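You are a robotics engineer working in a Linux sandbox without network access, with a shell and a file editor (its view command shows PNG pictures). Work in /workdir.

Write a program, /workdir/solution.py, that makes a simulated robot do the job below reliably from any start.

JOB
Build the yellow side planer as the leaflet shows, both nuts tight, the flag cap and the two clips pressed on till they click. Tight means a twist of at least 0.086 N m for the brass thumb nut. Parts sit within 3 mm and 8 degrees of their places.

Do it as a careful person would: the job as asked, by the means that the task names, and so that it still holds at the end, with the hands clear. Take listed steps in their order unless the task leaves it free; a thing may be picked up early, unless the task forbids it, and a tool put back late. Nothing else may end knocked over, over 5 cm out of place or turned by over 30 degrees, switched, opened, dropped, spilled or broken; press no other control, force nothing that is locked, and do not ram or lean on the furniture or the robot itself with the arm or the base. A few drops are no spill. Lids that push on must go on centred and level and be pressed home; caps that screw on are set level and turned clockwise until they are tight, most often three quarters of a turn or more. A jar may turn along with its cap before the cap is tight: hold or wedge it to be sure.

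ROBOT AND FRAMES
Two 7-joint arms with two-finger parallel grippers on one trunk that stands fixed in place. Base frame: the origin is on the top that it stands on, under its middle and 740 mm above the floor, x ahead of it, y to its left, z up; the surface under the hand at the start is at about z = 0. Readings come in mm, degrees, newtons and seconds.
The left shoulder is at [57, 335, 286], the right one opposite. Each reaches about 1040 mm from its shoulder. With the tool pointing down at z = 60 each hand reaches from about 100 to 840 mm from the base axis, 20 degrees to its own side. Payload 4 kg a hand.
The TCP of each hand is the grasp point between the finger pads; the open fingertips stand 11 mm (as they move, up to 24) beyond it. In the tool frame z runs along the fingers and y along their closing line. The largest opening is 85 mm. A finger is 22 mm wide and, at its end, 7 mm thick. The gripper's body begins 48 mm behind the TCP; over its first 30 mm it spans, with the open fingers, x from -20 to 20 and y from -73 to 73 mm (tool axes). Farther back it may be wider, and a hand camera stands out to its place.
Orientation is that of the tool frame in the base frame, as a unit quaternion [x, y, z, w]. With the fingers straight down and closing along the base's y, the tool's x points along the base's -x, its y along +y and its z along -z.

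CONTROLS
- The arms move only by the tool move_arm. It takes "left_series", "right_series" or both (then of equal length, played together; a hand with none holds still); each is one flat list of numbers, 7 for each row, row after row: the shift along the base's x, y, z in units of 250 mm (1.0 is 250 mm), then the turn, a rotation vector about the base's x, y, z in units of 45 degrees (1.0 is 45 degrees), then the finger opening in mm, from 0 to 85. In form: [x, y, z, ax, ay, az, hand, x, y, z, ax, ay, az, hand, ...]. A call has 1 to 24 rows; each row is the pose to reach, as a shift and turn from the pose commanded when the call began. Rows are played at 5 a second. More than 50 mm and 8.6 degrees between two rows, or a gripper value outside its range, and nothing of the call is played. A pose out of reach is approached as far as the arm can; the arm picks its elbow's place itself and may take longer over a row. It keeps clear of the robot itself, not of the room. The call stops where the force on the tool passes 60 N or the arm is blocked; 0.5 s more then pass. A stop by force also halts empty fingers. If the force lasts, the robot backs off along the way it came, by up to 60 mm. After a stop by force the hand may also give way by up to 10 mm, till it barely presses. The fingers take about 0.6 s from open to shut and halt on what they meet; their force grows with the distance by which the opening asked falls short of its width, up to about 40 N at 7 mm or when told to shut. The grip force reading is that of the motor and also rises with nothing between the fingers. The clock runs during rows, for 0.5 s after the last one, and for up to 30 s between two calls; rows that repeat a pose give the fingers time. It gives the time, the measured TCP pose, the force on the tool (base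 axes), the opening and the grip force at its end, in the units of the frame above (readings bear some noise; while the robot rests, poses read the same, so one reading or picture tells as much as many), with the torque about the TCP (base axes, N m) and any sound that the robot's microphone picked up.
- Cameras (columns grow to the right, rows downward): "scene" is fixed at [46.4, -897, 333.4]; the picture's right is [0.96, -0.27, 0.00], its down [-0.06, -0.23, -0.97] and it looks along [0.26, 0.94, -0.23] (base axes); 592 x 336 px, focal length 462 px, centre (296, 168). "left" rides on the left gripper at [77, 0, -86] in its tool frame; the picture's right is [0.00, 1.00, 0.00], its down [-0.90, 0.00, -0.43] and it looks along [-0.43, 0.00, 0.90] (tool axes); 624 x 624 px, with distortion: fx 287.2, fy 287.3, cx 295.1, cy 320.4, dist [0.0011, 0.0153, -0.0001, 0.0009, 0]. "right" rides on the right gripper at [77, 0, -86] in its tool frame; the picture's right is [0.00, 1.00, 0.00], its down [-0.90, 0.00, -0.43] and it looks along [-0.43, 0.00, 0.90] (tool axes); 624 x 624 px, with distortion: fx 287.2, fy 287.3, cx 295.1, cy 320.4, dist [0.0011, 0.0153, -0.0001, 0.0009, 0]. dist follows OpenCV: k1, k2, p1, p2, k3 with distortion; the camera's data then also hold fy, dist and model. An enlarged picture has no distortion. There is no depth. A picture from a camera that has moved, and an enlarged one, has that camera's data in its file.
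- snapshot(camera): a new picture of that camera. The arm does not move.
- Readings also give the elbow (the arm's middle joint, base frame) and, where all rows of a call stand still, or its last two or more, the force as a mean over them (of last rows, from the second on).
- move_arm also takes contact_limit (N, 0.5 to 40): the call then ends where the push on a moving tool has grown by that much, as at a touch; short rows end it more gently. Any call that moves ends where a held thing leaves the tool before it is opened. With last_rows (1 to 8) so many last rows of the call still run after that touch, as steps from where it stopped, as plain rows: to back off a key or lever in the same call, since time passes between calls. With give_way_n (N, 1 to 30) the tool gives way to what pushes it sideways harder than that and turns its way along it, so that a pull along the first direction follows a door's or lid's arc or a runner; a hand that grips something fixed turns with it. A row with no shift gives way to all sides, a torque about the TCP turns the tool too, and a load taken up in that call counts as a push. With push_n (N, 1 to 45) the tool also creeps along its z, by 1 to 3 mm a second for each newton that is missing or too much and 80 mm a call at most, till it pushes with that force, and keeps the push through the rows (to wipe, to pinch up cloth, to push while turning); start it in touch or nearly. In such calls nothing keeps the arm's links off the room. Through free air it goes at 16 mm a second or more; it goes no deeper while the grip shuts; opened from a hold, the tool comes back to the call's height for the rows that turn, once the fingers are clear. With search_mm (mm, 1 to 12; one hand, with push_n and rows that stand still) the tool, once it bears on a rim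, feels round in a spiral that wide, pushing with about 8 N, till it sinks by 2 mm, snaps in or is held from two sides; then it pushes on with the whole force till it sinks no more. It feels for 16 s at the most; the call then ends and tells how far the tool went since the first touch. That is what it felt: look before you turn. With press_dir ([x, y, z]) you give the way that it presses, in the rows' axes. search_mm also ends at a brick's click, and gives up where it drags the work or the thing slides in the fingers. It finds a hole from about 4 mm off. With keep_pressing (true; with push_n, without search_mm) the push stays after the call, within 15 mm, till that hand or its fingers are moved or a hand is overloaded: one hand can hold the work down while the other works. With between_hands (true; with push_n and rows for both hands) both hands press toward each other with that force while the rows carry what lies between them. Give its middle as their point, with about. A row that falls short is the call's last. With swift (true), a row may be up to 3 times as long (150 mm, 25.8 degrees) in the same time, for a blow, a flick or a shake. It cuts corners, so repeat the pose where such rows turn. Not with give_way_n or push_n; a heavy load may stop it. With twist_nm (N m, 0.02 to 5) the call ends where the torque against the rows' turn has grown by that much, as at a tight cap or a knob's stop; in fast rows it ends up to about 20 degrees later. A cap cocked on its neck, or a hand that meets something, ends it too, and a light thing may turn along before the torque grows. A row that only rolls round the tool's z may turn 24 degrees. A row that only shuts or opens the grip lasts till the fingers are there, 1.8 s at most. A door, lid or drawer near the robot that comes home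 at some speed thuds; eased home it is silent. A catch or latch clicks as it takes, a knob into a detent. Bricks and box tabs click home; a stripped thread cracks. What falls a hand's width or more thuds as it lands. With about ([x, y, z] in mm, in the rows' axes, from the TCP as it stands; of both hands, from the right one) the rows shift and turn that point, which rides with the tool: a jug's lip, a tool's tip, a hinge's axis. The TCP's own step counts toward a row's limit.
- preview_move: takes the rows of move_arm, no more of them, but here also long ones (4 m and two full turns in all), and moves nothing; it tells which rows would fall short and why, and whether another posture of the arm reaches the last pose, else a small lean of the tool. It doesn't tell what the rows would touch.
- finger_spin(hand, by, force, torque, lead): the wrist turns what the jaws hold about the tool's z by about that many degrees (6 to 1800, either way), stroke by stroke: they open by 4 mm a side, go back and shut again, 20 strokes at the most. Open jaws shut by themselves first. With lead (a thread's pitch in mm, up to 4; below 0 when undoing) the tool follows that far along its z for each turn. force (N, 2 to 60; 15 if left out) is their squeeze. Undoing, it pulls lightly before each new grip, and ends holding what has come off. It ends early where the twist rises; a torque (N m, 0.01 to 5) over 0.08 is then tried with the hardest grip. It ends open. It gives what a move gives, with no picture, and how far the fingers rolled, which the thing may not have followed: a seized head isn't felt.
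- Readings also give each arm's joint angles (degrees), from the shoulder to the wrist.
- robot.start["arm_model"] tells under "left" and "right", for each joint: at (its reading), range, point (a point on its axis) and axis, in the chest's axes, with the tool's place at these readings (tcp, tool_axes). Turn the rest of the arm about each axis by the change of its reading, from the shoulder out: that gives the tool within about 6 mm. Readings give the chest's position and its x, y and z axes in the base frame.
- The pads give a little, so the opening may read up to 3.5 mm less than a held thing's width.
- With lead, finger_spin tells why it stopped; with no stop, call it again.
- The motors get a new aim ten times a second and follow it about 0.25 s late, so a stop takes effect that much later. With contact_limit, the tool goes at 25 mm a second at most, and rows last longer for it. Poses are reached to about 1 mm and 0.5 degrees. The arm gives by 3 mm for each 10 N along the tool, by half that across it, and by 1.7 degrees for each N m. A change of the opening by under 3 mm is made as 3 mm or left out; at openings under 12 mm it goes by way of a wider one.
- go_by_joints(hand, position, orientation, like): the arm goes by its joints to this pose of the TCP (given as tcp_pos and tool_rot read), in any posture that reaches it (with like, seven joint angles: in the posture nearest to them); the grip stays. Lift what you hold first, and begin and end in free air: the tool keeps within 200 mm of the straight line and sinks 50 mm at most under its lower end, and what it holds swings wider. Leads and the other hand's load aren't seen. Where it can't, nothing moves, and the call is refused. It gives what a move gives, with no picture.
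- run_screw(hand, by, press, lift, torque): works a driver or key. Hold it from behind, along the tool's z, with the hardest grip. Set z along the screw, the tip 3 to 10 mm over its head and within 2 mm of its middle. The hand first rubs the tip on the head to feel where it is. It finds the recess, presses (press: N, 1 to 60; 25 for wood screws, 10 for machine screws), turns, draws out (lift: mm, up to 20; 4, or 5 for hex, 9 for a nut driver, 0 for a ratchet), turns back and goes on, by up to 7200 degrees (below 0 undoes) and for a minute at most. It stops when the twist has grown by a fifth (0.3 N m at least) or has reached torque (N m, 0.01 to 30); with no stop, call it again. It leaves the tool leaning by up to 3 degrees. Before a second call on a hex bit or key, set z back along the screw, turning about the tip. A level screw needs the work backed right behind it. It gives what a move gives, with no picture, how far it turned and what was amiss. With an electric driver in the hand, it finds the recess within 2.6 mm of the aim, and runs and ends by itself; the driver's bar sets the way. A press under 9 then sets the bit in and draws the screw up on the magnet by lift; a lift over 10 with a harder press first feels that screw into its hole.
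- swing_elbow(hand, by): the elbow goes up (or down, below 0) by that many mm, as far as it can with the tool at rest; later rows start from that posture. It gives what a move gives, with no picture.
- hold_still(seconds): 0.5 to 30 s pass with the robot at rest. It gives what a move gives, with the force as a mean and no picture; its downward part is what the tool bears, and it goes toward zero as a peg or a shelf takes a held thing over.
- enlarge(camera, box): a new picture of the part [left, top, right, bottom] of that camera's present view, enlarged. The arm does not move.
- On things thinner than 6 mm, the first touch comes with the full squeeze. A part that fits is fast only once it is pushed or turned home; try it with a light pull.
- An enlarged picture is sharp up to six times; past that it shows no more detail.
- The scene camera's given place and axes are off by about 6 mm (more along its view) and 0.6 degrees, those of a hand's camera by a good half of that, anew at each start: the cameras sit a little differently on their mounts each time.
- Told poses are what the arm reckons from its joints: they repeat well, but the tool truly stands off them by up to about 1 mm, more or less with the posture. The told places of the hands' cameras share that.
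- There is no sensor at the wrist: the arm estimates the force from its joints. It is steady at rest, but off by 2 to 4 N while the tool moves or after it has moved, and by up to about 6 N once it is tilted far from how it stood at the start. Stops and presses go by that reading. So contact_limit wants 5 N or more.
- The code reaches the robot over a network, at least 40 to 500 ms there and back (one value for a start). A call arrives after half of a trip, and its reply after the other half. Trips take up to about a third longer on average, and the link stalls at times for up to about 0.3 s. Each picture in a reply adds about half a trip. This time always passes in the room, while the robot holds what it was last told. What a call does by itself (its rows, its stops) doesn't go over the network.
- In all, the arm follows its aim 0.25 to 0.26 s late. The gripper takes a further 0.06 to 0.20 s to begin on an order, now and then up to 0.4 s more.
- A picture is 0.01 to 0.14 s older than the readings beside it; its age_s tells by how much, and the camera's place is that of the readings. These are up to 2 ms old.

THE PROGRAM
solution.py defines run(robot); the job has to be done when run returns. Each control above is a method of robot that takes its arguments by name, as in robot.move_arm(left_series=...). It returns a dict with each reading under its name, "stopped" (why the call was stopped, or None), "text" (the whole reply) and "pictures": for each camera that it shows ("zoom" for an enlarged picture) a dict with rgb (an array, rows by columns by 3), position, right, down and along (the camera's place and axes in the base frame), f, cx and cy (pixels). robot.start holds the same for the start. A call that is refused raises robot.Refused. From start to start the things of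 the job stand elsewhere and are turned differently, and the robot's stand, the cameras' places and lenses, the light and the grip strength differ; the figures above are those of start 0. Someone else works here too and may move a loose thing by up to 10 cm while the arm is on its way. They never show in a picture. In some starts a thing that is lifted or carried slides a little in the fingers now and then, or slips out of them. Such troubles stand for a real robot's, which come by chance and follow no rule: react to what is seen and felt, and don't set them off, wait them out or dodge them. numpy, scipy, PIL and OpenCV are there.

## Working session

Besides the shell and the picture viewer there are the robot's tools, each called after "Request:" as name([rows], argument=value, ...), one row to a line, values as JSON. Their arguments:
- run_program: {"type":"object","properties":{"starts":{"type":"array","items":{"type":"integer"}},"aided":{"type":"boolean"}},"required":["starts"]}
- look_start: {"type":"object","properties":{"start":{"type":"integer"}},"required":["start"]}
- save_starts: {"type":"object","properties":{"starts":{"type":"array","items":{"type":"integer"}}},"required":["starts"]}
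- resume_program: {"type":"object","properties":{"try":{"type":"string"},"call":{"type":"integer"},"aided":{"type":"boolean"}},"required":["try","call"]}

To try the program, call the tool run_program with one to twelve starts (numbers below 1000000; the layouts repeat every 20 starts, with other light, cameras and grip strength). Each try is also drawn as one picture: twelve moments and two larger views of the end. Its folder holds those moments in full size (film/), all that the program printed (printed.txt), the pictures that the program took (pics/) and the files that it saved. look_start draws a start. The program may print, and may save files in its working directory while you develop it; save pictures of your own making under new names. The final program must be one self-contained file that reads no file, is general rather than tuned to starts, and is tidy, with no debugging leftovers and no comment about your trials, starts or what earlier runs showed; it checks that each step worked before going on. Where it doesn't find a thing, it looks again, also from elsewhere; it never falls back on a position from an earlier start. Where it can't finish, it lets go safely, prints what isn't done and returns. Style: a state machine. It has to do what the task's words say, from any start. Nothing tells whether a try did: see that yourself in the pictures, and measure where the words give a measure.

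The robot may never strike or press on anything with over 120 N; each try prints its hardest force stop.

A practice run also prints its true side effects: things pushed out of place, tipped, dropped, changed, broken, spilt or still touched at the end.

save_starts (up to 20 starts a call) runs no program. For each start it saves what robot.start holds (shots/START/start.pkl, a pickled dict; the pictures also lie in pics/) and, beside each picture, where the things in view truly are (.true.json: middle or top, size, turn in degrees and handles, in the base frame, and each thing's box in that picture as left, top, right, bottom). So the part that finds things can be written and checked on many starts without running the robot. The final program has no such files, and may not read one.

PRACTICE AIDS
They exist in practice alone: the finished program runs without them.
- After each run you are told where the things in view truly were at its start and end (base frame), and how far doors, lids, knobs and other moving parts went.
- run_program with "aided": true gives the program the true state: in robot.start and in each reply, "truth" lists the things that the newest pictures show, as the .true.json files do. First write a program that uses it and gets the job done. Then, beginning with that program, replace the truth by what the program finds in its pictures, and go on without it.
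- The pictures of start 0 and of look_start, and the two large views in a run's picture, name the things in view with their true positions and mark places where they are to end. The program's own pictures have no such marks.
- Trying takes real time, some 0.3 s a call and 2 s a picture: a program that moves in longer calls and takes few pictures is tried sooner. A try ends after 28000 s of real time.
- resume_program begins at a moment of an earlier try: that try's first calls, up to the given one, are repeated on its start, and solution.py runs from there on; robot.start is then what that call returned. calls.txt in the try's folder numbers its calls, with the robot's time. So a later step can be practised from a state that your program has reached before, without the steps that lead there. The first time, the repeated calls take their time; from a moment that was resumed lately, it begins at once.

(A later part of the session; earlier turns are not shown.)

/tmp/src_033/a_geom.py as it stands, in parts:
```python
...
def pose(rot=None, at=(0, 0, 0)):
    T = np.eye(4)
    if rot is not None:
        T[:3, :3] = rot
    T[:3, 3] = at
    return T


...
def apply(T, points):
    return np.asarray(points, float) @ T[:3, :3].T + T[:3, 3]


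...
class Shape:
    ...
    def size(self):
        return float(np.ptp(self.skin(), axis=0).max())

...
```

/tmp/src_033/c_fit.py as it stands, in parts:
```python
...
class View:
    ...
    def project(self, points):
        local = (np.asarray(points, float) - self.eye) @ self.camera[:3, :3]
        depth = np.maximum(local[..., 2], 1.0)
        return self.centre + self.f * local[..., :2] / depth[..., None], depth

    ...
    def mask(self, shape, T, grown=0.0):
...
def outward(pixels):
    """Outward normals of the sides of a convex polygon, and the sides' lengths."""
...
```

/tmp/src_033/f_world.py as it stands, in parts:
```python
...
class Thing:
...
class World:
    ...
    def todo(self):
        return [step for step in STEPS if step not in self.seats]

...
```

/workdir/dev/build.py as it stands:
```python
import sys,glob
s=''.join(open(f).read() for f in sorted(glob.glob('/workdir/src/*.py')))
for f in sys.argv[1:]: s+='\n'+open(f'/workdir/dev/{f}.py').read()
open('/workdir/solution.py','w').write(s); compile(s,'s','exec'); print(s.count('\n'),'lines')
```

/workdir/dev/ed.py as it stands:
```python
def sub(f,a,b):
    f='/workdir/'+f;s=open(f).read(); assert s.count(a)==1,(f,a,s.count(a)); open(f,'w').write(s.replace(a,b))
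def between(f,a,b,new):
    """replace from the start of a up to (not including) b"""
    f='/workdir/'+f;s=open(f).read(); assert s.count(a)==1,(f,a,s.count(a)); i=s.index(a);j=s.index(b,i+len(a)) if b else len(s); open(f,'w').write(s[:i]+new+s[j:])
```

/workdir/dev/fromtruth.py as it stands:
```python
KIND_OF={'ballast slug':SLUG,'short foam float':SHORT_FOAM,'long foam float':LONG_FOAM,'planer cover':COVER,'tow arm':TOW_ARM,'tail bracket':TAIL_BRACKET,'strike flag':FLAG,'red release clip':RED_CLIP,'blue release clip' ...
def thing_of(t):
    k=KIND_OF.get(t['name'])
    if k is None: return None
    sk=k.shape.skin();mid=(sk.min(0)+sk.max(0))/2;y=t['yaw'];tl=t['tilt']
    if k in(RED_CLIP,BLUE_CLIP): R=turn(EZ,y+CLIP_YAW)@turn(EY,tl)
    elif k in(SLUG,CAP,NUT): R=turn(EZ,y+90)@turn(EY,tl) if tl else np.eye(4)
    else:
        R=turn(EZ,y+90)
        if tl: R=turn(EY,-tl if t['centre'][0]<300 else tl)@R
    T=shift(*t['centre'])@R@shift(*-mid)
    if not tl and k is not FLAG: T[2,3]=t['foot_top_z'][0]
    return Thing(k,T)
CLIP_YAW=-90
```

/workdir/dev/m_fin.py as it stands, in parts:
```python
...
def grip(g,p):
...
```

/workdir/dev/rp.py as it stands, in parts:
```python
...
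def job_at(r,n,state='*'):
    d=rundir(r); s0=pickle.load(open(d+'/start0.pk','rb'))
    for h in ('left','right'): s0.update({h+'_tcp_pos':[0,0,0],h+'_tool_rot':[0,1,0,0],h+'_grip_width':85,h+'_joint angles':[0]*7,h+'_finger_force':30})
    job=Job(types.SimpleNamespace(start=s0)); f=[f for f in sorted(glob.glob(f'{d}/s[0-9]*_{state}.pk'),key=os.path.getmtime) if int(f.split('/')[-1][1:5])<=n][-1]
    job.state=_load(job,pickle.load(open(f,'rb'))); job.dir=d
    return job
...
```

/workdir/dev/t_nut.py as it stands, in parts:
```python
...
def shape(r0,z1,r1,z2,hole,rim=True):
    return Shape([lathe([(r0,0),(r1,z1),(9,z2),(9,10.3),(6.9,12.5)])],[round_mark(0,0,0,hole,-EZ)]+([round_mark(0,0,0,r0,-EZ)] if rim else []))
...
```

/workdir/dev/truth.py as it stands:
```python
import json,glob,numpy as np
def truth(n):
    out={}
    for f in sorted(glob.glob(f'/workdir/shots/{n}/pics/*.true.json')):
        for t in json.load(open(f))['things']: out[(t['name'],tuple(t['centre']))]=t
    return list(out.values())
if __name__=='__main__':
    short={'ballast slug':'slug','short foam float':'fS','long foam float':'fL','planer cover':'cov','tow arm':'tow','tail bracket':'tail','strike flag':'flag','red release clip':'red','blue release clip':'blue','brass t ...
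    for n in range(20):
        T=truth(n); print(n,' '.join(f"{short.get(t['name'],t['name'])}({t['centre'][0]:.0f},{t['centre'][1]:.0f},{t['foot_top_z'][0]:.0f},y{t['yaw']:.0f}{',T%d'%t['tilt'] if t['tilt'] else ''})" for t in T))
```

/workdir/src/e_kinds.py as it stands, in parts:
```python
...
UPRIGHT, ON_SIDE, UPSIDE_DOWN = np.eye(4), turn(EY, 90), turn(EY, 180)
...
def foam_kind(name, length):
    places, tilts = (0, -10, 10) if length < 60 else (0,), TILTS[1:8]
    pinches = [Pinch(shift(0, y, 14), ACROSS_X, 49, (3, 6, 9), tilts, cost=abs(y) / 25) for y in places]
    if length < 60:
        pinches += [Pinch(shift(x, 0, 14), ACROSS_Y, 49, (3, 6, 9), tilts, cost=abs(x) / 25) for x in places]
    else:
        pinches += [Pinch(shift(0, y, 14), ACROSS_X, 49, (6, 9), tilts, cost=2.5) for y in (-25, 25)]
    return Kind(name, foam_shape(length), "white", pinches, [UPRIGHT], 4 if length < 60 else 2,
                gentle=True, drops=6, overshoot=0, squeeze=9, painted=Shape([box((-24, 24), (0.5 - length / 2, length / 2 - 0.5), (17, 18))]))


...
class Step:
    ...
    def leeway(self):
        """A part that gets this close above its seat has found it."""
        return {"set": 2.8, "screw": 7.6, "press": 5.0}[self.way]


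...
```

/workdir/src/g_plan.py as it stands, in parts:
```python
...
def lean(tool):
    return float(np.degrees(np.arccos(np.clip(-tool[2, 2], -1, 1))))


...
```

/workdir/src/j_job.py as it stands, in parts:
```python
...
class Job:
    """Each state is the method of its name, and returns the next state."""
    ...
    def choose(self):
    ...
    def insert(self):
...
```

```bash
cd /workdir && cat src/d_arm.py
```

```text
# ---------------------------------------------------------------- the arms

class Setback(Exception):
    """A move did not go as planned; the step has to be taken up anew."""


class Refusal(Setback):
    """The robot did not take a call."""


class Shortfall(Setback):
    """An arm did not reach as far as it was told to."""


class Chain:
    """An arm's kinematics."""

    SWIVELS = (0, -35, 35, -70, 70)

    def __init__(self, model, chest):
        self.limits = np.array(model["range"])
        self.axes, self.points = unit(model["axis"]), np.array(model["point"]) + chest
        self.home = pose(np.array(model["tool_axes"]).T, np.array(model["tcp"]) + chest)
        self.home, self.points, self.axes = self.forward(-np.array(model["at"]))
        self.signs = np.sign(self.axes.sum(axis=1))
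        self.shoulder = np.r_[self.points[0, :2], self.points[1, 2]]
        self.wrist = apply(inv(self.home), self.points[5])

    def forward(self, joints):
        """The tool's pose, and a point on each joint's axis with its direction."""
        rot, at, points, axes = np.eye(3), np.zeros(3), np.empty((7, 3)), np.empty((7, 3))
        for k, (point, axis) in enumerate(zip(self.points, self.axes)):
            points[k], axes[k] = rot @ point + at, rot @ axis
            rot = rot @ rotation(axis * joints[k])
            at = points[k] - rot @ point
        return pose(rot, at) @ self.home, points, axes

    def follow(self, joints, goal, rounds=2):
        """The joints after a short step to the goal, made with the least joint motion."""
        for _ in range(rounds):
            tool, points, axes = self.forward(joints)
            slope = np.r_[np.radians(np.cross(axes, tool[:3, 3] - points)).T, axes.T]
            joints = joints + slope.T @ np.linalg.solve(slope @ slope.T + 1e-4 * np.eye(6), step_between(tool, goal))
        return joints

    def spare(self, joints):
        return np.minimum(joints - self.limits[:, 0], self.limits[:, 1] - joints)

    def strain(self, joints):
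        """Grows toward the joints' limits, and is infinite close to them."""
        spare = self.spare(joints)
        if spare.min() < 3.0:
            return np.inf
        return float(np.sum(np.clip(1 - spare / (30, 20, 30, 12, 40, 15, 25), 0, 1) ** 2)
                     + 0.3 * (joints[2] / 70) ** 2 + 0.3 * (joints[4] / 90) ** 2)

    def postures(self, goal):
        """Rough joint angles that reach the goal with the elbow up, the easiest first."""
        upper, fore = np.diff(self.points[[1, 3, 5], 2])
        x, y, z = apply(goal, self.wrist) - self.shoulder
        bend = (x * x + y * y + z * z - upper ** 2 - fore ** 2) / (2 * upper * fore)
        found = []
        for swivel in np.radians(self.SWIVELS) if abs(bend) < 0.95 else ():
            out = fore * np.sqrt(1 - bend ** 2)
            if x * x + y * y <= (out * np.sin(swivel)) ** 2:
                continue
            ahead = np.sqrt(x * x + y * y - (out * np.sin(swivel)) ** 2)
            arm = np.degrees([np.arctan2(y, x) - np.arctan2(out * np.sin(swivel), ahead),
                              np.arctan2(ahead, z) - np.arctan2(out * np.cos(swivel), upper + fore * bend),
                              swivel, np.arccos(bend)])
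            rest = functools.reduce(np.matmul, [rotation(axis * a) for axis, a in zip((EZ, EY, EZ, EY), arm)]).T
            rest = rest @ goal[:3, :3] @ self.home[:3, :3].T
            for s in (1, -1):
                wrist = np.degrees([np.arctan2(s * rest[1, 2], s * rest[0, 2]), s * np.arccos(np.clip(rest[2, 2], -1, 1)),
                                    np.arctan2(s * rest[2, 1], -s * rest[2, 0])])
                joints = np.r_[arm, wrist] * self.signs
                found.append((self.strain(joints), joints))
        return sorted((entry for entry in found if entry[0] < np.inf), key=lambda entry: entry[0])

    def bones(self, joints):
        """Centres of balls that fill the arm: six for the upper arm, then the forearm, the wrist and the links' overhangs."""
        tool, points, _ = self.forward(joints)
        shoulder, elbow, wrist = points[[1, 3, 5]]
        return np.vstack([np.linspace(shoulder, elbow, 6), np.linspace(elbow, wrist, 6)[1:],
                          np.linspace(wrist, apply(tool, (0, 0, -170)), 4)[1:],
                          elbow + 25 * unit(elbow - shoulder), wrist + 35 * unit(wrist - elbow)])


def line(start, goal, step, turn_step):
    """Poses from the start (left out) to the goal."""
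    change = step_between(start, goal)
    count = int(max(np.linalg.norm(change[:3]) / step, np.linalg.norm(change[3:]) / turn_step) + 0.999) or 1
    return [nudged(start, change * k / count) for k in range(1, count + 1)]


class Link:
    """The robot, its newest readings, and whether it has lately heard a part snap home."""

    def __init__(self, robot):
        self.robot = robot
        self.readings = robot.start
        self.snapped = False

    def call(self, control, **arguments):
        try:
            reply = getattr(self.robot, control)(**arguments)
        except self.robot.Refused as refusal:
            raise Refusal(f"{control} was refused: {refusal}") from refusal
        if "left_tcp_pos" in reply:
            self.readings = reply
        self.snapped |= any(sound in str(reply.get("heard")) for sound in ("snap", "click"))
        return reply


class Arm:
    """One arm with its hand and camera. Poses are in the frame that both arms share."""

    PITCH = np.radians(25.5)
    NOMINAL_MOUNT = pose(np.c_[EY, (-np.cos(PITCH), 0, -np.sin(PITCH)), (-np.sin(PITCH), 0, np.cos(PITCH))], (77, 0, -86))

    def __init__(self, link, name):
        start = link.robot.start
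        self.link = link
        self.name = name
        self.chain = Chain(start["arm_model"][name], np.array(start["chest position"]))
        self.lens = start["pictures"][name]
        self.mount = self.NOMINAL_MOUNT
        self.wood = USUAL_WOOD              # how its camera shows the board
        self.offset = np.zeros(3)           # from what this arm tells to the shared frame
        self.aim = self.tool                # the pose last commanded
        self.opening = min(85.0, self.width)

    def reading(self, what):
        return np.array(self.link.readings[f"{self.name}_{what}"], float)

    @property
    def tool(self):
        return pose(Rotation.from_quat(self.reading("tool_rot")).as_matrix(), self.reading("tcp_pos") + self.offset)

    @property
    def joints(self):
        return self.reading("joint angles")

    @property
    def width(self):
        return float(self.reading("grip_width"))

    def play(self, poses, openings=None, **options):
        """Runs through the poses, one for each row. Returns the last reply; a stop ends the run."""
        openings = [self.opening] * len(poses) if openings is None else openings
        for first in range(0, len(poses), 24):
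            chunk, widths = poses[first:first + 24], openings[first:first + 24]
            rows = [np.r_[step_between(self.aim, goal) / (250, 250, 250, 45, 45, 45), width] for goal, width in zip(chunk, widths)]
            reply = self.link.call("move_arm", **{f"{self.name}_series": np.ravel(rows).tolist()}, **options)
            self.aim, self.opening = chunk[-1], widths[-1]
            if reply["stopped"] or options.keys() & {"push_n", "give_way_n"} or "out of reach" in reply["text"]:
                self.aim = self.tool
            if reply["stopped"]:
                break
        return reply

    def move(self, *goals, step=30.0):
        """Goes through the goals in straight lines, in free air."""
        poses = [self.aim]
        for goal in goals:
            poses += line(poses[-1], goal, step, 6.0)
        self.follow(poses[1:])

    def follow(self, poses):
        """Runs through the poses, in free air."""
        self.check(poses[-1], self.play(poses))

    def feel(self, goal, force, step=3.0):
        """Goes straight toward the goal till it meets that force. Tells whether it did."""
        start, change = self.aim, step_between(self.aim, goal)
        reply = self.play(line(start, goal, step, 2.0), contact_limit=force)
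        if "on the row's line" in reply["text"]:
            self.aim = nudged(start, change * (step_between(start, self.tool)[:3] @ change[:3]) / (change[:3] @ change[:3]))
        return bool(reply["stopped"])

    def search(self):
        """Feels round, from a rim that a held part bears on, till the part sinks."""
        if not self.play([self.aim], push_n=12, search_mm=4, press_dir=[0, 0, -1])["stopped"]:
            self.go_by_joints(self.tool, self.joints)       # takes the load off

    def stir(self, force):
        """Moves in a small level circle, bearing down a little, so that a held part slips off an edge."""
        start = self.aim
        self.play([shift(*point) @ start for point in np.vstack([ring(0, 0, -1, 1.6, 12), -EZ])], contact_limit=force)
        self.play([start])

    def set_opening(self, opening):
        self.play([self.aim], [float(np.clip(opening, 0, 85))])

    def go_by_joints(self, goal, joints):
        """Goes to the goal in that posture. Where that is refused it goes by halves, and may end close by."""
        share = 1.0
        for _ in range(14):
            between = self.joints + share * (joints - self.joints)
            tool = goal if share == 1 else self.chain.forward(between)[0]
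            try:
                reply = self.link.call("go_by_joints", hand=self.name, position=(tool[:3, 3] - self.offset).tolist(),
                                       orientation=Rotation.from_matrix(tool[:3, :3]).as_quat().tolist(), like=between.tolist())
            except Refusal:
                if np.abs(joints - self.joints).max() < 12:
                    return
                share /= 2
                continue
            self.aim = tool
            self.check(tool, reply)
            if share == 1:
                return
            share = 1.0
        raise Setback(f"the {self.name} arm finds no way")

    def check(self, goal, reply):
        miss = step_between(self.tool, goal)
        if reply["stopped"]:
            self.aim = self.tool
            raise Setback(f"the {self.name} arm was stopped: {reply['stopped']}")
        if np.linalg.norm(miss[:3]) > 6 or np.linalg.norm(miss[3:]) > 3:
            self.aim = self.tool
            raise Shortfall(f"the {self.name} arm fell short")

    def look(self, points=None, border=6.0):
        """A view that takes in the points with a border (mm), or all that the camera sees."""
        size = self.lens["rgb"].shape[0]
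        middle, half = np.full(2, size / 2), size / 2
        if points is not None:
            pixels, depth = View(self.lens, self.tool @ self.mount).project(points)
            low, high = np.clip([pixels.min(axis=0), pixels.max(axis=0)], 0, size)
            half = np.clip((high - low).max() / 2 + border * self.lens["f"] / np.median(depth), size / 12, size / 2)
            middle = np.clip((low + high) / 2, half, size - half)
        window = [int(round(v)) for v in np.r_[middle - half, middle + half]]
        picture = self.link.call("enlarge", camera=self.name, box=window)["pictures"]["zoom"]
        u, _, vt = np.linalg.svd(np.c_[picture["right"], picture["down"], picture["along"]])
        tool = pose(u @ vt @ self.NOMINAL_MOUNT[:3, :3].T, self.tool[:3, 3])
        return View(picture, tool @ self.mount, [(hand_shape(round(self.width, 1)), tool)], tool, self.wood)
```

```bash
cd /workdir && python3 - <<'E'
import sys; sys.path.insert(0,'dev')
from ed import *
between('src/c_fit.py','    def mask(self, shape, T, grown=0.0):','def outward(pixels):','''    def mask(self, shape, T, grown=0.0):
        """The pixels that the shape covers. What lies behind the camera, or all but touches it, is cut off."""
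        image = np.zeros(self.size[::-1], np.uint8)
        for solid in shape.solids:
            corners = apply(T, solid.corners)
            ahead = (corners - self.eye) @ self.camera[:3, 2] - 10
            front = ahead > 0
            if front.any():
                share = ahead[front, None] / (ahead[front, None] - ahead[~front])
                cuts = corners[front, None] + share[..., None] * (corners[~front] - corners[front, None])
                pixels, depth = self.project(np.vstack([corners[front], cuts.reshape(-1, 3)]))
                polygon = cv2.convexHull(np.round(pixels * 8).astype(np.int32))
                cv2.fillConvexPoly(image, polygon, 1, shift=3)
                width = int(min(2 * (solid.rounding + grown) * self.f / depth[:front.sum()].mean(), 200))
                if width > 1:
                    cv2.polylines(image, [polygon], True, 1, width, shift=3)
        return image.astype(bool)


''')
E
cat dev/t_conf.py; cat dev/data.py | head -40; grep -n "confirm#634\|confirm#577\|confirm#140" runs/033_start13[26]/log.txt
```

```text
from rp import *
from truth import truth
np.set_printoptions(precision=1,suppress=True)
pat=sys.argv[1]
for d in sorted(sum([glob.glob(f'/workdir/runs/{a}*') for a in sys.argv[2:]],[])):
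  r=d.split('/')[-1]; out=[]
  tr=[x for x in map(thing_of,[t for t in truth(int(r.split('start')[1])%20) if 'yaw' in t]) if x]
  if not os.path.exists(d+'/start0.pk'): continue
  for l in loglines(r):
    m=re.match(r'   confirm#(\d+) '+pat,l)
    if not m: continue
    n=int(m[1]); job=job_at(r,n-1,'APPROACH'); th=job.plan.thing; arm,v=use_view(job,n)
    v=job.eyes.look(arm,without=th)
    s=Patch(v,[th.kind],apply(th.pose,th.kind.painted.middle),10).recognise(Relief(job.world,without=th),[th])
    t=min((t for t in tr if t.kind is th.kind),key=lambda t:np.linalg.norm(t.middle-s.thing.middle))
    out.append(f"#{n} {th.kind.name[:5]} {(s.thing.middle-t.middle)[:2]} s{s.support:.2f}")
  print(r,' '.join(out))
from lib import *
exec(open('/workdir/dev/fromtruth.py').read())
SETS=sorted(glob.glob('/workdir/runs/01[23]_*'))
def loadd(d,n):
    p=pickle.load(open(f'{d}/v{n:04d}.pk','rb'));p['rgb']=cv2.imread(f'{d}/v{n:04d}.png')[...,::-1].copy()
    v=View(p,p['camera'],[(hand_shape(round(p['width'],1)),p['tool'])],p['tool']);v.info=p;v.tag=n
    return v
def survey(d): return pickle.load(open(d+'/survey.pk','rb'))
runs/033_start132/log.txt:867:   confirm#634 blue clip[ 124.4 -364.8    7.5] up[ 0.  1. -0.] s0.94 f0.25 v1.00 w1.00 UNSURE d[-0.3 -0.5 -0.   0.  -0.   0.5]
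runs/033_start136/log.txt:194:   confirm#140 short foam[136.4 125.6  17.2] up[-0.  -0.4 -0.9] s0.81 f0.68 v1.00 w1.86 d[  -7.7    0.1   16.9 -165.3   15.5  -68.9]
runs/033_start136/log.txt:743:   confirm#577 red clip[ 143.9 -250.8    7.3] up[-1.  0. -0.] s0.91 f0.25 v1.00 w0.97 UNSURE d[-1.2  1.3  0.2 -0.1 -0.   0.2]
```

```bash
cd /workdir && python3 dev/build.py >/dev/null && sed -i 's/ s{s.support:.2f}")/ s{s.support:.2f} f{s.fill:.2f} w{s.worth:.2f}")/' dev/t_conf.py && python3 dev/t_conf.py '(blue|red)' 033_start132 033_start136; sed -n 180,200p runs/033_start136/log.txt | cut -c1-220
```

```text
[RELEASE #129 t296]
  #130 t298 move_a1 l  p[ 292.7 -182.5   58.1] F[-2.1  0.8  1. ] M[0.04, -0.32, -0.02] w56.8 g0.0  
  #131 t299 move_a3 l  p[ 292.3 -182.6  103.9] F[-2.2  1.   0.1] M[-0.12, -0.28, 0.1] w56.8 g0.0  
   seat#132 long foam  d[-0.8 -0.5  0.3  0.2 -0.2 -0. ] s0.99/0.99 n263
[CHOOSE #132 t299]
== short foam[137.2 126.1  16.9] up[ 0.  -0.4  0.9] r c1.2 lean 4/20 w49/61 g0.0   2s
[APPROACH #132 t299]
  #133 t303 move_a3 l  p[ 292.4 -182.4  217.6] F[-2.8  0.4 -1.6] M[0.06, -0.49, 0.11] w56.8 g0.1  
  #134 t307 go_by_ l  p[342.7 431.4 525.5] F[-0.5  0.5  0.5] M[-0.09, -0.11, 0.07] w56.8 g0.0 dq[ 1.9  0.   1.6 -0.3  0.1  0.3 -0.2] 
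  #135 t314 go_by_ r  p[134.1 125.9 216.4] F[ 1.4 -1.1  0.1] M[0.29, 0.21, 0.11] w23.7 g0.0 dq[-0.1  0.1 -0.4 -0.4  0.5  0.6 -0.7] 
  #136 t316 move_a6 r  p[134.1 126.5  96.3] F[-0.6 -1.6  0.3] M[0.25, -0.06, 0.11] w61.6 g0.2  
  #138 t319 move_a4 r  p[ 68.3 126.2 111.5] F[0.6 0.2 0.6] M[0.17, 0.06, 0.11] w61.6 g0.1  
  #140 t320 move_a3 r  p[133.7 126.2  96.5] F[-1.9  0.3 -0.2] M[-0.06, -0.3, 0.06] w61.6 g0.0  
   single short foam[137.  125.6  17.5] up[-0.  -0.4  0.9] s0.93 f0.67 v1.00 w1.92 -> pair 1.4s
   confirm#140 short foam[136.4 125.6  17.2] up[-0.  -0.4 -0.9] s0.81 f0.68 v1.00 w1.86 d[  -7.7    0.1   16.9 -165.3   15.5  -68.9]
[CHOOSE #140 t320]
== NO PLAN short foam float 0s
== NO PLAN short foam float 0s
CHOOSE: the short foam float lies where no hand can take it
[RECOVER #140 t320]
[SURVEY #140 t320]Traceback (most recent call last):
  File "/workdir/dev/t_conf.py", line 12, in <module>
    n=int(m[1]); job=job_at(r,n-1,'APPROACH'); th=job.plan.thing; arm,v=use_view(job,n)
                                                                        ~~~~~~~~^^^^^^^
  File "/workdir/dev/rp.py", line 17, in use_view
    v=loadd(job.dir,n); v.wood=v.info['wood']; arm=job.arms[v.info['arm']=='right']; setarm(arm,v.tool,v.info['joints'],v.info['width'])
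  File "/workdir/dev/data.py", line 5, in loadd
    p=pickle.load(open(f'{d}/v{n:04d}.pk','rb'));p['rgb']=cv2.imread(f'{d}/v{n:04d}.png')[...,::-1].copy()
                  ~~~~^^^^^^^^^^^^^^^^^^^^^^^^^
FileNotFoundError: [Errno 2] No such file or directory: '/workdir/runs/033_start132/v0799.pk'
```

```bash
cd /workdir && sed -i "s/    n=int(m\[1\]); job=/    n=int(m[1])\n    if not os.path.exists(f'{d}\/v{n:04d}.pk'): continue\n    job=/" dev/t_conf.py && python3 dev/t_conf.py '(blue|red)' 033_start132 033_start136; cat dev/lib.py | head; grep -n "def foam_shape" -A8 src/b_parts.py
```

```text
033_start132 #464 red c [0.6 0.2] s0.91 f0.96 w2.31 #484 red c [109.7  44. ] s0.94 f0.97 w2.35 #499 red c [183.6 376.5] s0.95 f0.99 w2.41 #504 red c [184.2 376.8] s0.95 f0.99 w2.35 #519 red c [183.7 376.3] s0.91 f0.99 w2.34 #533 red c [185.3 377.9] s0.93 f0.98 w2.37 #546 red c [185.9 377.8] s0.95 f0.99 w2.44 #551 red c [185.6 377. ] s0.96 f0.99 w2.40 #566 red c [184.5 378.4] s0.92 f0.99 w2.37 #592 blue  [ 0.2 -0.4] s0.90 f0.89 w2.17 #611 blue  [-17.3  13.3] s0.93 f0.94 w2.30 #634 blue  [-17.6  13.2] s0.94 f0.94 w2.32
import pickle,sys,glob,os
from scipy.spatial import cKDTree
PIXEL_ORIGIN=0.0; EDGE_FLOOR=0.012; EDGE_DOUBT=4.0
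for _f in sorted(glob.glob('/workdir/src/*.py')):
    exec(compile(open(_f).read(),_f,'exec'))
np.set_printoptions(precision=2,suppress=True,linewidth=200)
def told(p): 
    R=np.c_[p['right'],p['down'],p['along']]; U,_,V=np.linalg.svd(R); return pose(U@V,p['position'])
def load(f): return pickle.load(open(f if f.endswith('.pkl') else f+'.pkl','rb'))
def draw(view,items,s=1.5,gamma=.7):
60:def foam_shape(length):
61-    half = length / 2 - 0.15
62-    top = flat(rectangle((-24.15, 24.15), (0.25 - half, half - 0.25)), 17.75)
63-    creases = [mark([a, b], unit((a + b) * (1, 1, 0)) + 0.13 * EZ, 1.5, closed=False, trim=2) for a, b in zip(top, np.roll(top, -1, axis=0))]
64-    return Shape([box((-24.4, 24.4), (-half, half), (0, 18), 1.6)], creases)
65-
66-
67-def slug_shape():
68-    return Shape([lathe([(6.7, 0), (7.45, 1.5), (7.45, 16.5), (6.7, 18)])],Traceback (most recent call last):
  File "/workdir/dev/t_conf.py", line 17, in <module>
    t=min((t for t in tr if t.kind is th.kind),key=lambda t:np.linalg.norm(t.middle-s.thing.middle))
ValueError: min() iterable argument is empty
```

```bash
cd /workdir && grep -n reversible src/*.py && python3 - <<'E'
import sys; sys.path.insert(0,'dev')
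from ed import *
sub('src/e_kinds.py','''[UPRIGHT], 4 if length < 60 else 2,
                gentle=True,''','''[UPRIGHT], 4 if length < 60 else 2, reversible=True,
                gentle=True,''')
E
cat dev/t_plan.py; cat dev/t_moved.py; cat dev/t_drag.py
```

```text
src/e_kinds.py:42:    reversible: bool = False        # whether it looks the same upside down
src/e_kinds.py:75:        alike += [T @ shift(*2 * self.shape.middle) @ UPSIDE_DOWN] if self.reversible else []
src/e_kinds.py:145:             endwise(18, (4, 2))], [UPRIGHT, ON_SIDE], ROUND, reversible=True, gentle=True, drops=6, tips=(0, 16))
from lib import *
exec(open('dev/fromtruth.py').read())
from truth import truth
import time
class R:
    Refused=Exception
def setup(n):
    r=R();r.start=pickle.load(open(f'shots/{n}/start.pkl','rb'));link=Link(r);arms=[Arm(link,h) for h in('left','right')]
    th=[x for x in map(thing_of,[t for t in truth(n) if 'yaw' in t]) if x]
    if n==10:
        t=[t for t in th if t.kind is BLUE_CLIP][0];th.remove(t);th.append(Thing(BLUE_CLIP,BLUE_CLIP.usual(shift(199.6,-363,7.5)@turn(EZ,-12)@turn(EX,-90)@shift(z=-21))))
    c=[t for t in truth(n) if t['name']=='strike flag'][0]['centre']
    w=World();w.set_board(shift(round(c[0]-47,-1),c[1]+254,18));w.loose=[x for x in th if x.kind is not HULL]
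    return w,arms,Planner(w,arms)
def desc(p):
    pick=p.thing.pose@p.grip.taking;e=PP.place_cost(p.thing,p.grip,p.goal)[1]
    return f"{p.arm.name[0]} c{p.cost:.1f} l{lean(pick):.0f}/{lean(p.goal.pose@p.grip.tool):.0f} w{p.grip.width:.0f}/{p.opening:.0f}"+(f" e{e:.0f}" if e else '')+(' skew' if np.abs(p.grip.tool-p.grip.taking).max()>.01 else '')+f" g{p.grip.cost:.1f}"
def play(w,P,n):
    global PP;PP=P;out=[]
    for st in STEPS:
        t0=time.time();c=[t for t in w.loose if t.kind is st.kind];via=''
        for hop in range(4):
            if not c: break
            ok=[x for x in (Search(P,t,P.seats(st)).run() for t in c) if x] if len(c)>1 else []
            p=min(ok,key=lambda p:p.cost) if ok else next(filter(None,(P.plan(t,st,[]) for t in c)),None)
            if not p: out.append(f'**{st.kind.name[:6]} NONE {via} {c[0].middle.round()} {time.time()-t0:.0f}s**');w.loose.remove(c[0]);break
            w.loose.remove(p.thing)
            if p.goal.step:
                if p.cost>2.5 or via or time.time()-t0>5: out.append(f"{st.kind.name[:6]}:{via}{desc(p)} {time.time()-t0:.0f}s")
                break
            via+=f'VIA[{p.thing.middle.round()[:2]} {desc(p)}] ';c=[Thing(st.kind,p.goal.landing)];w.loose+=c
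        else: out.append(f'**{st.kind.name[:6]} LOOP {via}**');w.loose.remove(c[0])
        w.build_in(st,w.seat(st))
    print(n,'\n   '.join(out),flush=True)
if __name__=='__main__':
  for n in map(int,sys.argv[1:]):
    w,arms,P=setup(n);play(w,P,n)
# plan chains for parts that someone has moved by up to 10 cm
from t_plan import *
import t_plan
rng=np.random.default_rng(int(sys.argv[1]))
for trial in range(int(sys.argv[2])):
    n=int(rng.integers(20)); w,arms,P=setup(n); t_plan.PP=P; P1=Planner(w,arms,1)
    st=STEPS[int(rng.integers(len(STEPS)))]; kind=st.kind
    for s in STEPS[:STEPS.index(st)]:
        [w.loose.remove(t) for t in [t for t in w.loose if t.kind is s.kind][:1]]; w.build_in(s,w.seat(s))
    c=[t for t in w.loose if t.kind is kind]
    if not c: continue
    t=c[int(rng.integers(len(c)))]; w.loose.remove(t); rel=Relief(w); trunk=Eyes(Crew([P,P,P])).trunk
    for k in range(300):
        a=rng.uniform(0,7); m=Thing(kind,shift(*np.r_[np.cos(a),np.sin(a)]*rng.uniform(50,100))@shift(*t.middle)@turn(EZ,rng.uniform(-30,30))@shift(*-t.middle)@t.pose)
        h=rel.under(m.skin,0.); h2=rel.under(m.skin,100.)
        if h2.max()<19 and h.min()==h2.max() and trunk.gap(m.skin).min()>5 and min(p.gap(m.skin).min() for p in w.pillars()[1:])>3: break
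    else: continue
    t=Thing(kind,raised(m.pose,h.min()-kind.shape.lowest(m.pose))); w.loose.append(t); out=f'{n} {kind.name} {t.middle.round()} '; show=False
    for hop in range(5):
        t0=time.time(); p=P.plan(t,st,[])
        if not p: p=P1.plan(t,st,[]); out+='SLACK '; show=True
        if not p: out+=f'**NONE {time.time()-t0:.0f}s'; break
        out+=f'[{desc(p)} {time.time()-t0:.0f}s] '; show|=hop>1 or p.cost>7
        if p.goal.step: break
        w.loose.remove(t); t=Thing(kind,p.goal.landing); w.loose.append(t)
    print(out if show else '.',flush=True)
from rp import *
for r,n in [a.split(':') for a in sys.argv[1:]]:
    job=job_at(r,int(n),'CHOOSE'); w=job.world; st=w.todo[0]; ts=[t for t in w.loose if t.kind is st.kind]
    for P in job.planners[:2]:
        t0=time.time(); p=P.raking(ts[0],[]); 
        if p: T=p.thing.pose@p.grip.tool; print('  shove',p.arm.name,f'c{p.cost:.1f} lean {lean(T):.0f} at{T[:3,3]} z{T[:3,2]} y{T[:3,1]} by',p.goal.pose[:2,3]-p.thing.pose[:2,3],'leeway',P.leeway(p.arm,p.joints),p.joints,f'{time.time()-t0:.0f}s'); 
        else: print('  none',f'{time.time()-t0:.0f}s')
```

```bash
cd /workdir && (OMP_NUM_THREADS=1 timeout 560 python3 dev/t_plan.py 0 1 2 3 4 5 6 7 8 9 > /tmp/p0.txt 2>&1 & OMP_NUM_THREADS=1 timeout 560 python3 dev/t_plan.py 10 11 12 13 14 15 16 17 18 19 > /tmp/p1.txt 2>&1; wait); cat /tmp/p0.txt /tmp/p1.txt | cut -c1-200
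```

```text
0 red cl:r c3.6 l30/60 w15/27 g0.2 0s
   blue c:r c3.9 l38/53 w15/39 g0.2 0s
1 long f:l c6.4 l37/37 w49/61 e6 g2.5 2s
   red cl:VIA[[ 198. -248.] l c3.2 l2/37 w16/28 g1.8] l c3.7 l37/53 w15/27 g0.2 3s
   blue c:VIA[[ 167. -292.] l c2.1 l19/20 w15/27 g0.2] r c4.4 l37/53 w15/27 g0.2 2s
2 slug:l c0.2 l0/0 w15/27 g0.0 26s
   slug:r c0.9 l10/10 w15/27 g0.0 24s
   slug:r c1.3 l20/20 w15/27 e1 g0.0 28s
   slug:r c2.7 l20/20 w15/27 e1 g0.0 24s
   thumb :VIA[[ 112. -255.] r c4.4 l45/45 w18/30 g0.9] l c0.3 l0/0 w18/30 g0.2 15s
   red cl:l c5.1 l31/60 w15/27 g1.2 8s
   blue c:VIA[[ 176. -424.] r c1.4 l19/20 w15/27 g0.2] r c3.8 l37/53 w15/27 g0.2 2s
3 slug:l c0.2 l0/0 w15/27 g0.0 12s
   slug:r c0.1 l0/0 w15/27 g0.0 9s
   slug:r c0.7 l0/0 w15/27 g0.0 9s
   slug:r c1.2 l10/10 w15/27 g0.0 8s
   red cl:VIA[[149. -71.] l c1.5 l6/30 w15/27 g0.2] r c3.9 l37/53 w15/27 g0.2 2s
   blue c:VIA[[ 221. -340.] l c1.5 l9/10 w15/27 g0.2] l c4.9 l30/60 w16/28 g1.8 2s
4 red cl:r c4.6 l31/60 w15/27 g0.2 0s
   blue c:VIA[[ 193. -380.] r c4.0 l27/53 w15/20 g1.0] l c3.4 l30/60 w15/27 g0.2 5s
5 slug:l c0.1 l0/0 w15/27 g0.0 12s
   slug:l c0.1 l0/0 w15/27 g0.0 11s
   slug:l c0.9 l20/20 w15/27 e1 g0.0 11s
   slug:r c1.7 l20/20 w15/27 e1 g0.0 9s
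   red cl:r c3.8 l31/60 w15/27 g0.2 0s
   blue c:VIA[[ 150. -337.] r c6.7 l45/45 w42/54 g2.9] l c3.3 l30/60 w15/27 g0.2 19s
6 flag c:VIA[[ 151. -316.] r c4.7 l45/45 w14/26 g0.9] l c0.3 l0/0 w14/26 g0.2 19s
   red cl:VIA[[ 193. -249.] l c2.9 l8/10 w15/20 g1.6] r c4.2 l37/53 w15/27 g0.2 3s
   blue c:r c4.1 l38/53 w15/39 g0.2 0s
7 short :VIA[[172. 343.] l c3.3 l37/37 w49/54 g0.0] l c0.6 l0/0 w49/61 g0.4 9s
   red cl:r c3.6 l31/60 w15/27 g0.2 0s
   blue c:VIA[[ 288. -330.] r c0.4 l9/10 w15/27 g0.2] r c4.4 l37/53 w15/27 g0.2 1s
8 slug:l c0.4 l10/10 w15/27 g0.0 14s
   slug:r c0.6 l10/10 w15/27 g0.0 14s
   slug:r c0.8 l0/0 w15/27 g0.0 12s
   slug:r c1.5 l20/20 w15/27 e1 g0.0 10s
   red cl:VIA[[ 251. -254.] r c0.8 l9/10 w15/27 g0.2] l c3.5 l30/60 w15/27 g0.2 1s
   blue c:r c5.6 l47/45 w15/39 g0.2 2s
9 thumb :VIA[[398.  19.] l c1.0 l0/0 w18/30 g0.6] l c0.3 l0/0 w18/30 g0.2 3s
   red cl:l c4.1 l38/53 w15/39 g0.2 0s
   blue c:VIA[[ 221. -319.] r c1.3 l18/20 w15/27 g0.2] r c4.4 l37/53 w15/27 g0.2 2s
10 slug:r c0.9 l10/10 w15/27 g0.0 8s
   slug:l c0.9 l20/20 w15/27 e1 g0.0 6s
   slug:VIA[[201. 349.] l c3.0 l30/30 w15/27 g1.0] r c0.1 l0/0 w15/27 g0.0 13s
   red cl:VIA[[259. -56.] r c0.4 l1/0 w15/23 g0.0] l c3.5 l37/53 w15/27 g0.2 2s
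   blue c:VIA[[ 200. -363.] r c6.4 l37/37 w16/28 g2.2] l c5.1 l45/45 w14/38 g0.9 8s
11 slug:l c0.1 l0/0 w15/27 g0.0 18s
   slug:l c0.6 l10/10 w15/27 g0.0 18s
   slug:r c1.4 l10/10 w15/27 g0.6 16s
   slug:r c2.0 l20/20 w15/27 e1 g0.0 15s
   red cl:r c3.6 l31/60 w15/27 g0.2 0s
   blue c:VIA[[ 186. -329.] r c4.8 l36/37 w15/20 g2.0] r c4.4 l37/53 w15/27 g0.2 7s
12 slug:l c0.2 l0/0 w15/27 g0.0 10s
   slug:r c0.3 l0/0 w15/27 g0.0 8s
   slug:r c0.7 l10/10 w15/27 g0.0 8s
   slug:l c5.5 l45/45 w15/23 g0.6 11s
   red cl:VIA[[ 216. -253.] l c0.9 l1/0 w15/27 g0.0] l c3.5 l37/53 w15/27 g0.2 1s
   blue c:VIA[[ 142. -378.] r c10.4 l37/37 w42/66 skew g4.2] l c3.6 l37/53 w15/27 g0.2 7s
13 red cl:VIA[[ 171. -245.] l c0.9 l9/10 w15/27 g0.2] l c3.6 l30/60 w15/27 g0.2 1s
   blue c:VIA[[ 185. -378.] r c4.6 l30/30 w42/54 g3.0] l c3.2 l30/60 w15/27 g0.2 6s
14 slug:r c0.8 l10/10 w15/27 g0.0 7s
   slug:r c1.5 l0/0 w15/23 g0.6 5s
   red cl:l c4.7 l39/53 w15/27 g0.2 0s
   blue c:r c4.1 l38/53 w15/39 g0.2 0s
15 slug:l c0.1 l0/0 w15/27 g0.0 11s
   slug:l c0.1 l0/0 w15/27 g0.0 11s
   slug:r c2.1 l20/20 w15/27 e1 g0.0 10s
   slug:VIA[[176. 277.] r c1.9 l20/20 w15/27 g0.0] VIA[[ 465. -275.] r c2.7 l20/54 w15/27 g0.0] r c0.1 l0/0 w15/27 g0.0 18s
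   flag c:VIA[[177. -78.] r c3.1 l10/48 w14/26 e2 g0.0] l c0.3 l0/0 w14/26 g0.2 4s
   red cl:VIA[[ 316. -238.] r c0.4 l1/0 w15/27 g0.0] r c4.4 l30/60 w15/27 g0.2 2s
   blue c:r c4.0 l38/53 w15/39 g0.2 0s
16 slug:l c0.1 l0/0 w15/27 g0.0 14s
   slug:l c0.1 l0/0 w15/27 g0.0 13s
   slug:r c0.9 l20/20 w15/27 e1 g0.0 12s
   thumb :VIA[[ 252. -396.] r c0.8 l10/10 w18/30 g0.2] l c0.3 l0/0 w18/30 g0.2 2s
   blue c:VIA[[ 233. -517.] r c0.4 l10/10 w15/27 g0.2] r c3.7 l37/53 w15/27 g0.2 2s
17 slug:r c0.5 l0/0 w15/27 g0.0 8s
   slug:r c0.7 l0/0 w15/27 g0.0 5s
   slug:VIA[[152. 287.] r c6.6 l27/20 w15/27 skew g2.0] r c0.1 l0/0 w15/27 g0.0 23s
   **red cl NONE  [ 128. -269.    7.] 61s**
   blue c:VIA[[ 223. -353.] l c1.4 l1/0 w15/27 g0.0] l c3.7 l30/60 w15/27 g0.2 2s
18 red cl:r c3.9 l31/60 w15/20 g0.2 0s
   blue c:VIA[[ 235. -326.] l c1.2 l1/0 w15/27 g0.0] l c3.4 l30/60 w15/27 g0.2 1s
19 red cl:VIA[[ 218. -307.] l c1.1 l1/0 w15/27 g0.0] l c3.5 l30/60 w15/27 g0.2 1s
   blue c:r c4.0 l38/53 w15/39 g0.2 0s
```

```bash
cd /workdir && ls -d runs/0[23]*start{17,37,57,77,97,117,137,36,76,96,116,136} 2>/dev/null; grep -n "== red\|NO PLAN\|RAKE\|^[A-Z_]*: " runs/033_start137/log.txt runs/033_start136/log.txt | cut -c1-200; grep -n "CHOOSE" runs/033_start137/log.txt | tail -8;  grep -n "CHOOSE" runs/033_start136/log.txt | tail -8
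```

```text
runs/025_start76
runs/025_start77
runs/028_start96
runs/028_start97
runs/030_start96
runs/031_start116
runs/033_start136
runs/033_start137
runs/033_start137/log.txt:139:GRASP: the fingers did not shut on the slug
runs/033_start137/log.txt:548:== red clip[ 128.8 -269.1    7.5] up[-1.  0. -0.] r c8.0 lean 37/37 w42/47 g3.0 VIA [390.1 106.2  25.9] up[-1.  0.  0.]  16s
runs/033_start137/log.txt:580:== red clip[400.5 124.3  25.9] up[-1.  0.  0.] l c3.5 lean 37/53 w15/27 g0.2   1s
runs/033_start136/log.txt:196:== NO PLAN short foam float 0s
runs/033_start136/log.txt:197:== NO PLAN short foam float 0s
runs/033_start136/log.txt:198:CHOOSE: the short foam float lies where no hand can take it
runs/033_start136/log.txt:257:GRASP: the right arm was stopped: stopped in row 1 (right hand): the held thing left the tool; the commanded pose is now the measured one
runs/033_start136/log.txt:327:APPROACH: the tow arm is not where it was seen
runs/033_start136/log.txt:527:CARRY: the right arm was stopped: stopped in row 22 (right hand): the held thing left the tool; the commanded pose is now the measured one
runs/033_start136/log.txt:559:CARRY: the thumb nut has slipped out of the fingers
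runs/033_start136/log.txt:706:== red clip[ 148.3 -240.3    7.2] up[-1.  0. -0.] l c6.3 lean 19/20 w42/47 g4.0 VIA [385.3 120.9  25.9] up[-1.  0.  0.] skew 7s
runs/033_start136/log.txt:714:== red clip[ 148.5 -239.5    7.1] up[-1.  0. -0.] l c7.0 lean 9/10 w42/54 g4.0 VIA [385.3 120.9  25.9] up[-1.  0.  0.] skew 7s
runs/033_start136/log.txt:724:GRASP: the fingers did not shut on the red clip
runs/033_start136/log.txt:737:== NO PLAN red clip 36s
runs/033_start136/log.txt:738:== red clip[ 145.  -252.2    7.1] up[-1.  0. -0.] l c7.9 lean 35/37 w16/21 g1.8 VIA [395.7 118.1  25.9] up[-1.  0.  0.]  1s
runs/033_start136/log.txt:744:APPROACH: the red clip is not where it was seen
runs/033_start136/log.txt:776:== red clip[ 145.3 -251.8    7.7] up[-1.  0. -0.] l c7.0 lean 19/20 w42/47 g4.0 VIA [374.8 118.1  25.9] up[-1.  0.  0.] skew 10s
runs/033_start136/log.txt:803:== red clip[385.3 100.   25.9] up[-1.  0.  0.] l c3.6 lean 37/53 w15/27 g0.2   1s
runs/033_start136/log.txt:810:== red clip[385.5  99.1  25.5] up[-1.  0. -0.] l c4.0 lean 39/53 w15/33 g0.2   1s
478:[CHOOSE #353 t939]
511:[CHOOSE #375 t974]
547:[CHOOSE #400 t1006]
579:[CHOOSE #430 t1076]
615:[CHOOSE #455 t1119]
639:[CHOOSE #471 t1145]
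674:[CHOOSE #495 t1178]
683:[CHOOSE #502 t1185]
736:[CHOOSE #573 t1684]
775:[CHOOSE #614 t1908]
802:[CHOOSE #633 t1964]
809:[CHOOSE #637 t1974]
844:[CHOOSE #661 t2014]
869:[CHOOSE #678 t2049]
903:[CHOOSE #701 t2085]
912:[CHOOSE #708 t2098]
```

```bash
cd /workdir && cat > dev/t_choose.py <<'E'
# replay Job.choose at run:n
from rp import *
np.set_printoptions(precision=1,suppress=True)
for r,n in [a.split(':') for a in sys.argv[1:]]:
    job=job_at(r,int(n),'CHOOSE'); t0=time.time()
    try: st=job.choose()
    except Setback as e: print(r,n,'SETBACK',e,f'{time.time()-t0:.0f}s'); continue
    p=job.plan; T=p.thing.pose@p.grip.taking
    print(r,n,st,p.thing.kind.name,p.thing.middle,p.arm.name,'slack',job.planner.slack,f'c{p.cost:.1f} lean {lean(T):.0f} w{p.grip.width:.0f}/{p.opening:.0f} sound {p.grip.sound} rakes {p.grip.rakes} to',p.goal.pose[:3,3],'leeway',round(job.planner.leeway(p.arm,p.joints),1),f'{time.time()-t0:.0f}s',flush=True)
E
(OMP_NUM_THREADS=1 python3 dev/t_choose.py 033_start137:400 033_start136:573 > /tmp/p0.txt 2>&1 & OMP_NUM_THREADS=1 python3 dev/t_choose.py 033_start136:552 033_start136:614 033_start132:590 > /tmp/p1.txt 2>&1; wait); cat /tmp/p0.txt /tmp/p1.txt; grep -n "CHOOSE\|== " runs/033_start136/log.txt | sed -n '/70[0-9]:/p'; grep -n "CHOOSE\|== " runs/033_start132/log.txt | tail -22 | cut -c1-170
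```

```text
033_start137 400 State.APPROACH red clip [ 128.8 -269.1    7.5] right slack 0 c7.1 lean 50 w43/48 sound True rakes True to [ 119.  -198.1    8.1] leeway 13.6 66s
033_start136 573 State.APPROACH red clip [ 145.  -252.2    7.1] left slack 0 c4.4 lean 20 w40/52 sound True rakes True to [ 110.  -148.     7.9] leeway 16.9 30s
033_start136 552 State.APPROACH red clip [ 148.3 -240.3    7.2] left slack 0 c3.6 lean 20 w43/55 sound True rakes True to [  98.1 -142.2    8. ] leeway 23.9 10s
033_start136 614 State.APPROACH red clip [ 145.3 -251.8    7.7] left slack 0 c4.3 lean 20 w40/52 sound True rakes True to [ 110.3 -147.6    8.1] leeway 17.3 12s
033_start132 590 State.APPROACH blue clip [ 142.5 -378.     7.8] right slack 0 c6.7 lean 40 w41/53 sound True rakes True to [ 131.7 -485.8    8.2] leeway 2.5 9s
705:[CHOOSE #552 t1608]
706:== red clip[ 148.3 -240.3    7.2] up[-1.  0. -0.] l c6.3 lean 19/20 w42/47 g4.0 VIA [385.3 120.9  25.9] up[-1.  0.  0.] skew 7s
900:== NO PLAN blue clip 39s
901:== blue clip[ 124.8 -364.1    7.5] up[ 0.  1. -0.] r c12.3 lean 47/45 w42/54 g4.2 VIA [382.5 114.2  25.9] up[0. 1. 0.] skew 39s
939:[CHOOSE #710 t2094]
940:== NO PLAN blue clip 38s
941:== NO PLAN blue clip 46s
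942:CHOOSE: the blue clip lies where no hand can take it
971:[CHOOSE #745 t2280]
972:== NO PLAN blue clip 33s
973:== blue clip[ 124.9 -364.3    7.5] up[-0.  1. -0.] r c9.9 lean 45/45 w42/47 g3.0 VIA [382.5 114.2  25.9] up[0. 1. 0.]  37s
1009:[CHOOSE #787 t2477]
1010:== NO PLAN blue clip 33s
1011:== blue clip[ 124.9 -364.3    7.5] up[ 0.  1. -0.] r c11.2 lean 37/37 w42/60 g4.2 VIA [390.1 106.5  25.9] up[0. 1. 0.] skew 37s
1054:[CHOOSE #837 t2681]
1055:== NO PLAN blue clip 30s
1056:== blue clip[ 125.1 -364.3    7.5] up[ 0.  1. -0.] r c12.3 lean 47/45 w42/54 g4.2 VIA [382.5 114.2  25.9] up[0. 1. 0.] skew 32s
1090:[CHOOSE #875 t2876]
1091:== NO PLAN blue clip 33s
1092:== NO PLAN blue clip 37s
1093:CHOOSE: the blue clip lies where no hand can take it
1122:[CHOOSE #910 t3062]
1123:== NO PLAN blue clip 33s
1124:== blue clip[ 124.8 -364.4    7.5] up[ 0.  1. -0.] r c9.9 lean 45/45 w42/47 g3.0 VIA [382.5 114.2  25.9] up[0. 1. 0.]  36s
```

```bash
cd /workdir && cat > dev/t_choose.py <<'E'
# replay Job.choose at run:n, and follow the chain
from rp import *
np.set_printoptions(precision=1,suppress=True)
for r,n in [a.split(':') for a in sys.argv[1:]]:
  job=job_at(r,int(n),'CHOOSE'); print(r,n)
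  for hop in range(4):
    t0=time.time()
    try: st=job.choose()
    except Setback as e: print('  SETBACK',e,f'{time.time()-t0:.0f}s'); break
    p=job.plan; T=p.thing.pose@p.grip.taking
    print('  ',p.thing.kind.name,p.thing.middle,p.arm.name,'slack',job.planner.slack,f'c{p.cost:.1f} lean {lean(T):.0f} w{p.grip.width:.0f}/{p.opening:.0f} g{p.grip.cost:.1f} sound {p.grip.sound} rakes {p.grip.rakes} to',Thing(p.thing.kind,p.goal.pose).middle,'leeway',round(job.planner.leeway(p.arm,p.joints),1),f'{time.time()-t0:.0f}s',flush=True)
    if p.goal.step: break
    job.rakes[job.world.todo[0]]+=p.grip.rakes
    job.world.loose[job.world.loose.index(p.thing)]=Thing(p.thing.kind,p.goal.landing)
E
(OMP_NUM_THREADS=1 python3 dev/t_choose.py 033_start137:400 033_start136:573 > /tmp/p0.txt 2>&1 & OMP_NUM_THREADS=1 python3 dev/t_choose.py 033_start136:552 033_start132:590 033_start132:710 > /tmp/p1.txt 2>&1; wait); cat /tmp/p0.txt /tmp/p1.txt
```

```text
033_start137 400
   red clip [ 128.8 -269.1    7.5] right slack 0 c7.1 lean 50 w43/48 g1.1 sound True rakes True to [ 105.5 -182.2    7.5] leeway 13.6 73s
   red clip [ 105.5 -182.2    7.5] left slack 0 c0.6 lean 12 w15/27 g0.2 sound True rakes False to [400.5 124.3  25.9] leeway 27.7 1s
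   red clip [400.5 124.3  25.9] right slack 0 c3.9 lean 37 w15/27 g0.2 sound True rakes False to [293.   30.5 114.9] leeway 42.0 1s
033_start136 573
   red clip [ 145.  -252.2    7.1] left slack 0 c4.4 lean 20 w40/52 g1.1 sound True rakes True to [ 121.7 -165.2    7.1] leeway 16.9 29s
   red clip [ 121.7 -165.2    7.1] left slack 0 c0.9 lean 8 w15/27 g0.2 sound True rakes False to [385.3 100.   25.9] leeway 35.7 2s
   red clip [385.3 100.   25.9] left slack 0 c3.6 lean 37 w15/27 g0.2 sound True rakes False to [293.9 -71.3 114.9] leeway 42.0 1s
033_start136 552
   red clip [ 148.3 -240.3    7.2] left slack 0 c3.6 lean 20 w43/55 g1.4 sound True rakes True to [ 103.3 -162.4    7.2] leeway 23.9 11s
   red clip [ 103.3 -162.4    7.2] left slack 0 c1.1 lean 18 w15/27 g0.2 sound True rakes False to [385.3 100.   25.9] leeway 25.7 1s
   red clip [385.3 100.   25.9] left slack 0 c3.5 lean 37 w15/27 g0.2 sound True rakes False to [293.9 -71.3 114.9] leeway 42.0 1s
033_start132 590
   blue clip [ 142.5 -378.     7.8] right slack 0 c6.7 lean 40 w41/53 g0.4 sound True rakes True to [ 142.5 -468.     7.8] leeway 2.5 10s
   blue clip [ 142.5 -468.     7.8] right slack 0 c2.1 lean 29 w15/27 g0.2 sound True rakes False to [400.5 124.6  25.9] leeway 42.0 3s
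   blue clip [400.5 124.6  25.9] left slack 0 c3.3 lean 30 w15/27 g0.2 sound True rakes False to [ 291.4 -110.1   86.7] leeway 42.0 1s
033_start132 710
   blue clip [ 124.8 -364.3    7.5] right slack 0 c10.2 lean 50 w44/52 g1.1 sound True rakes True to [ 101.5 -451.2    7.5] leeway -1.0 51s
   blue clip [ 101.5 -451.2    7.5] right slack 0 c2.5 lean 30 w25/37 g0.4 sound True rakes True to [ 179.4 -496.2    7.5] leeway 24.5 32s
   blue clip [ 179.4 -496.2    7.5] right slack 0 c6.3 lean 39 w14/38 g0.9 sound True rakes False to [400.5 124.6  38.9] leeway 42.0 13s
   blue clip [400.5 124.6  38.9] left slack 0 c0.2 lean 0 w14/26 g0.0 sound True rakes False to [ 291.4 -110.1   86.7] leeway 42.0 0s
```

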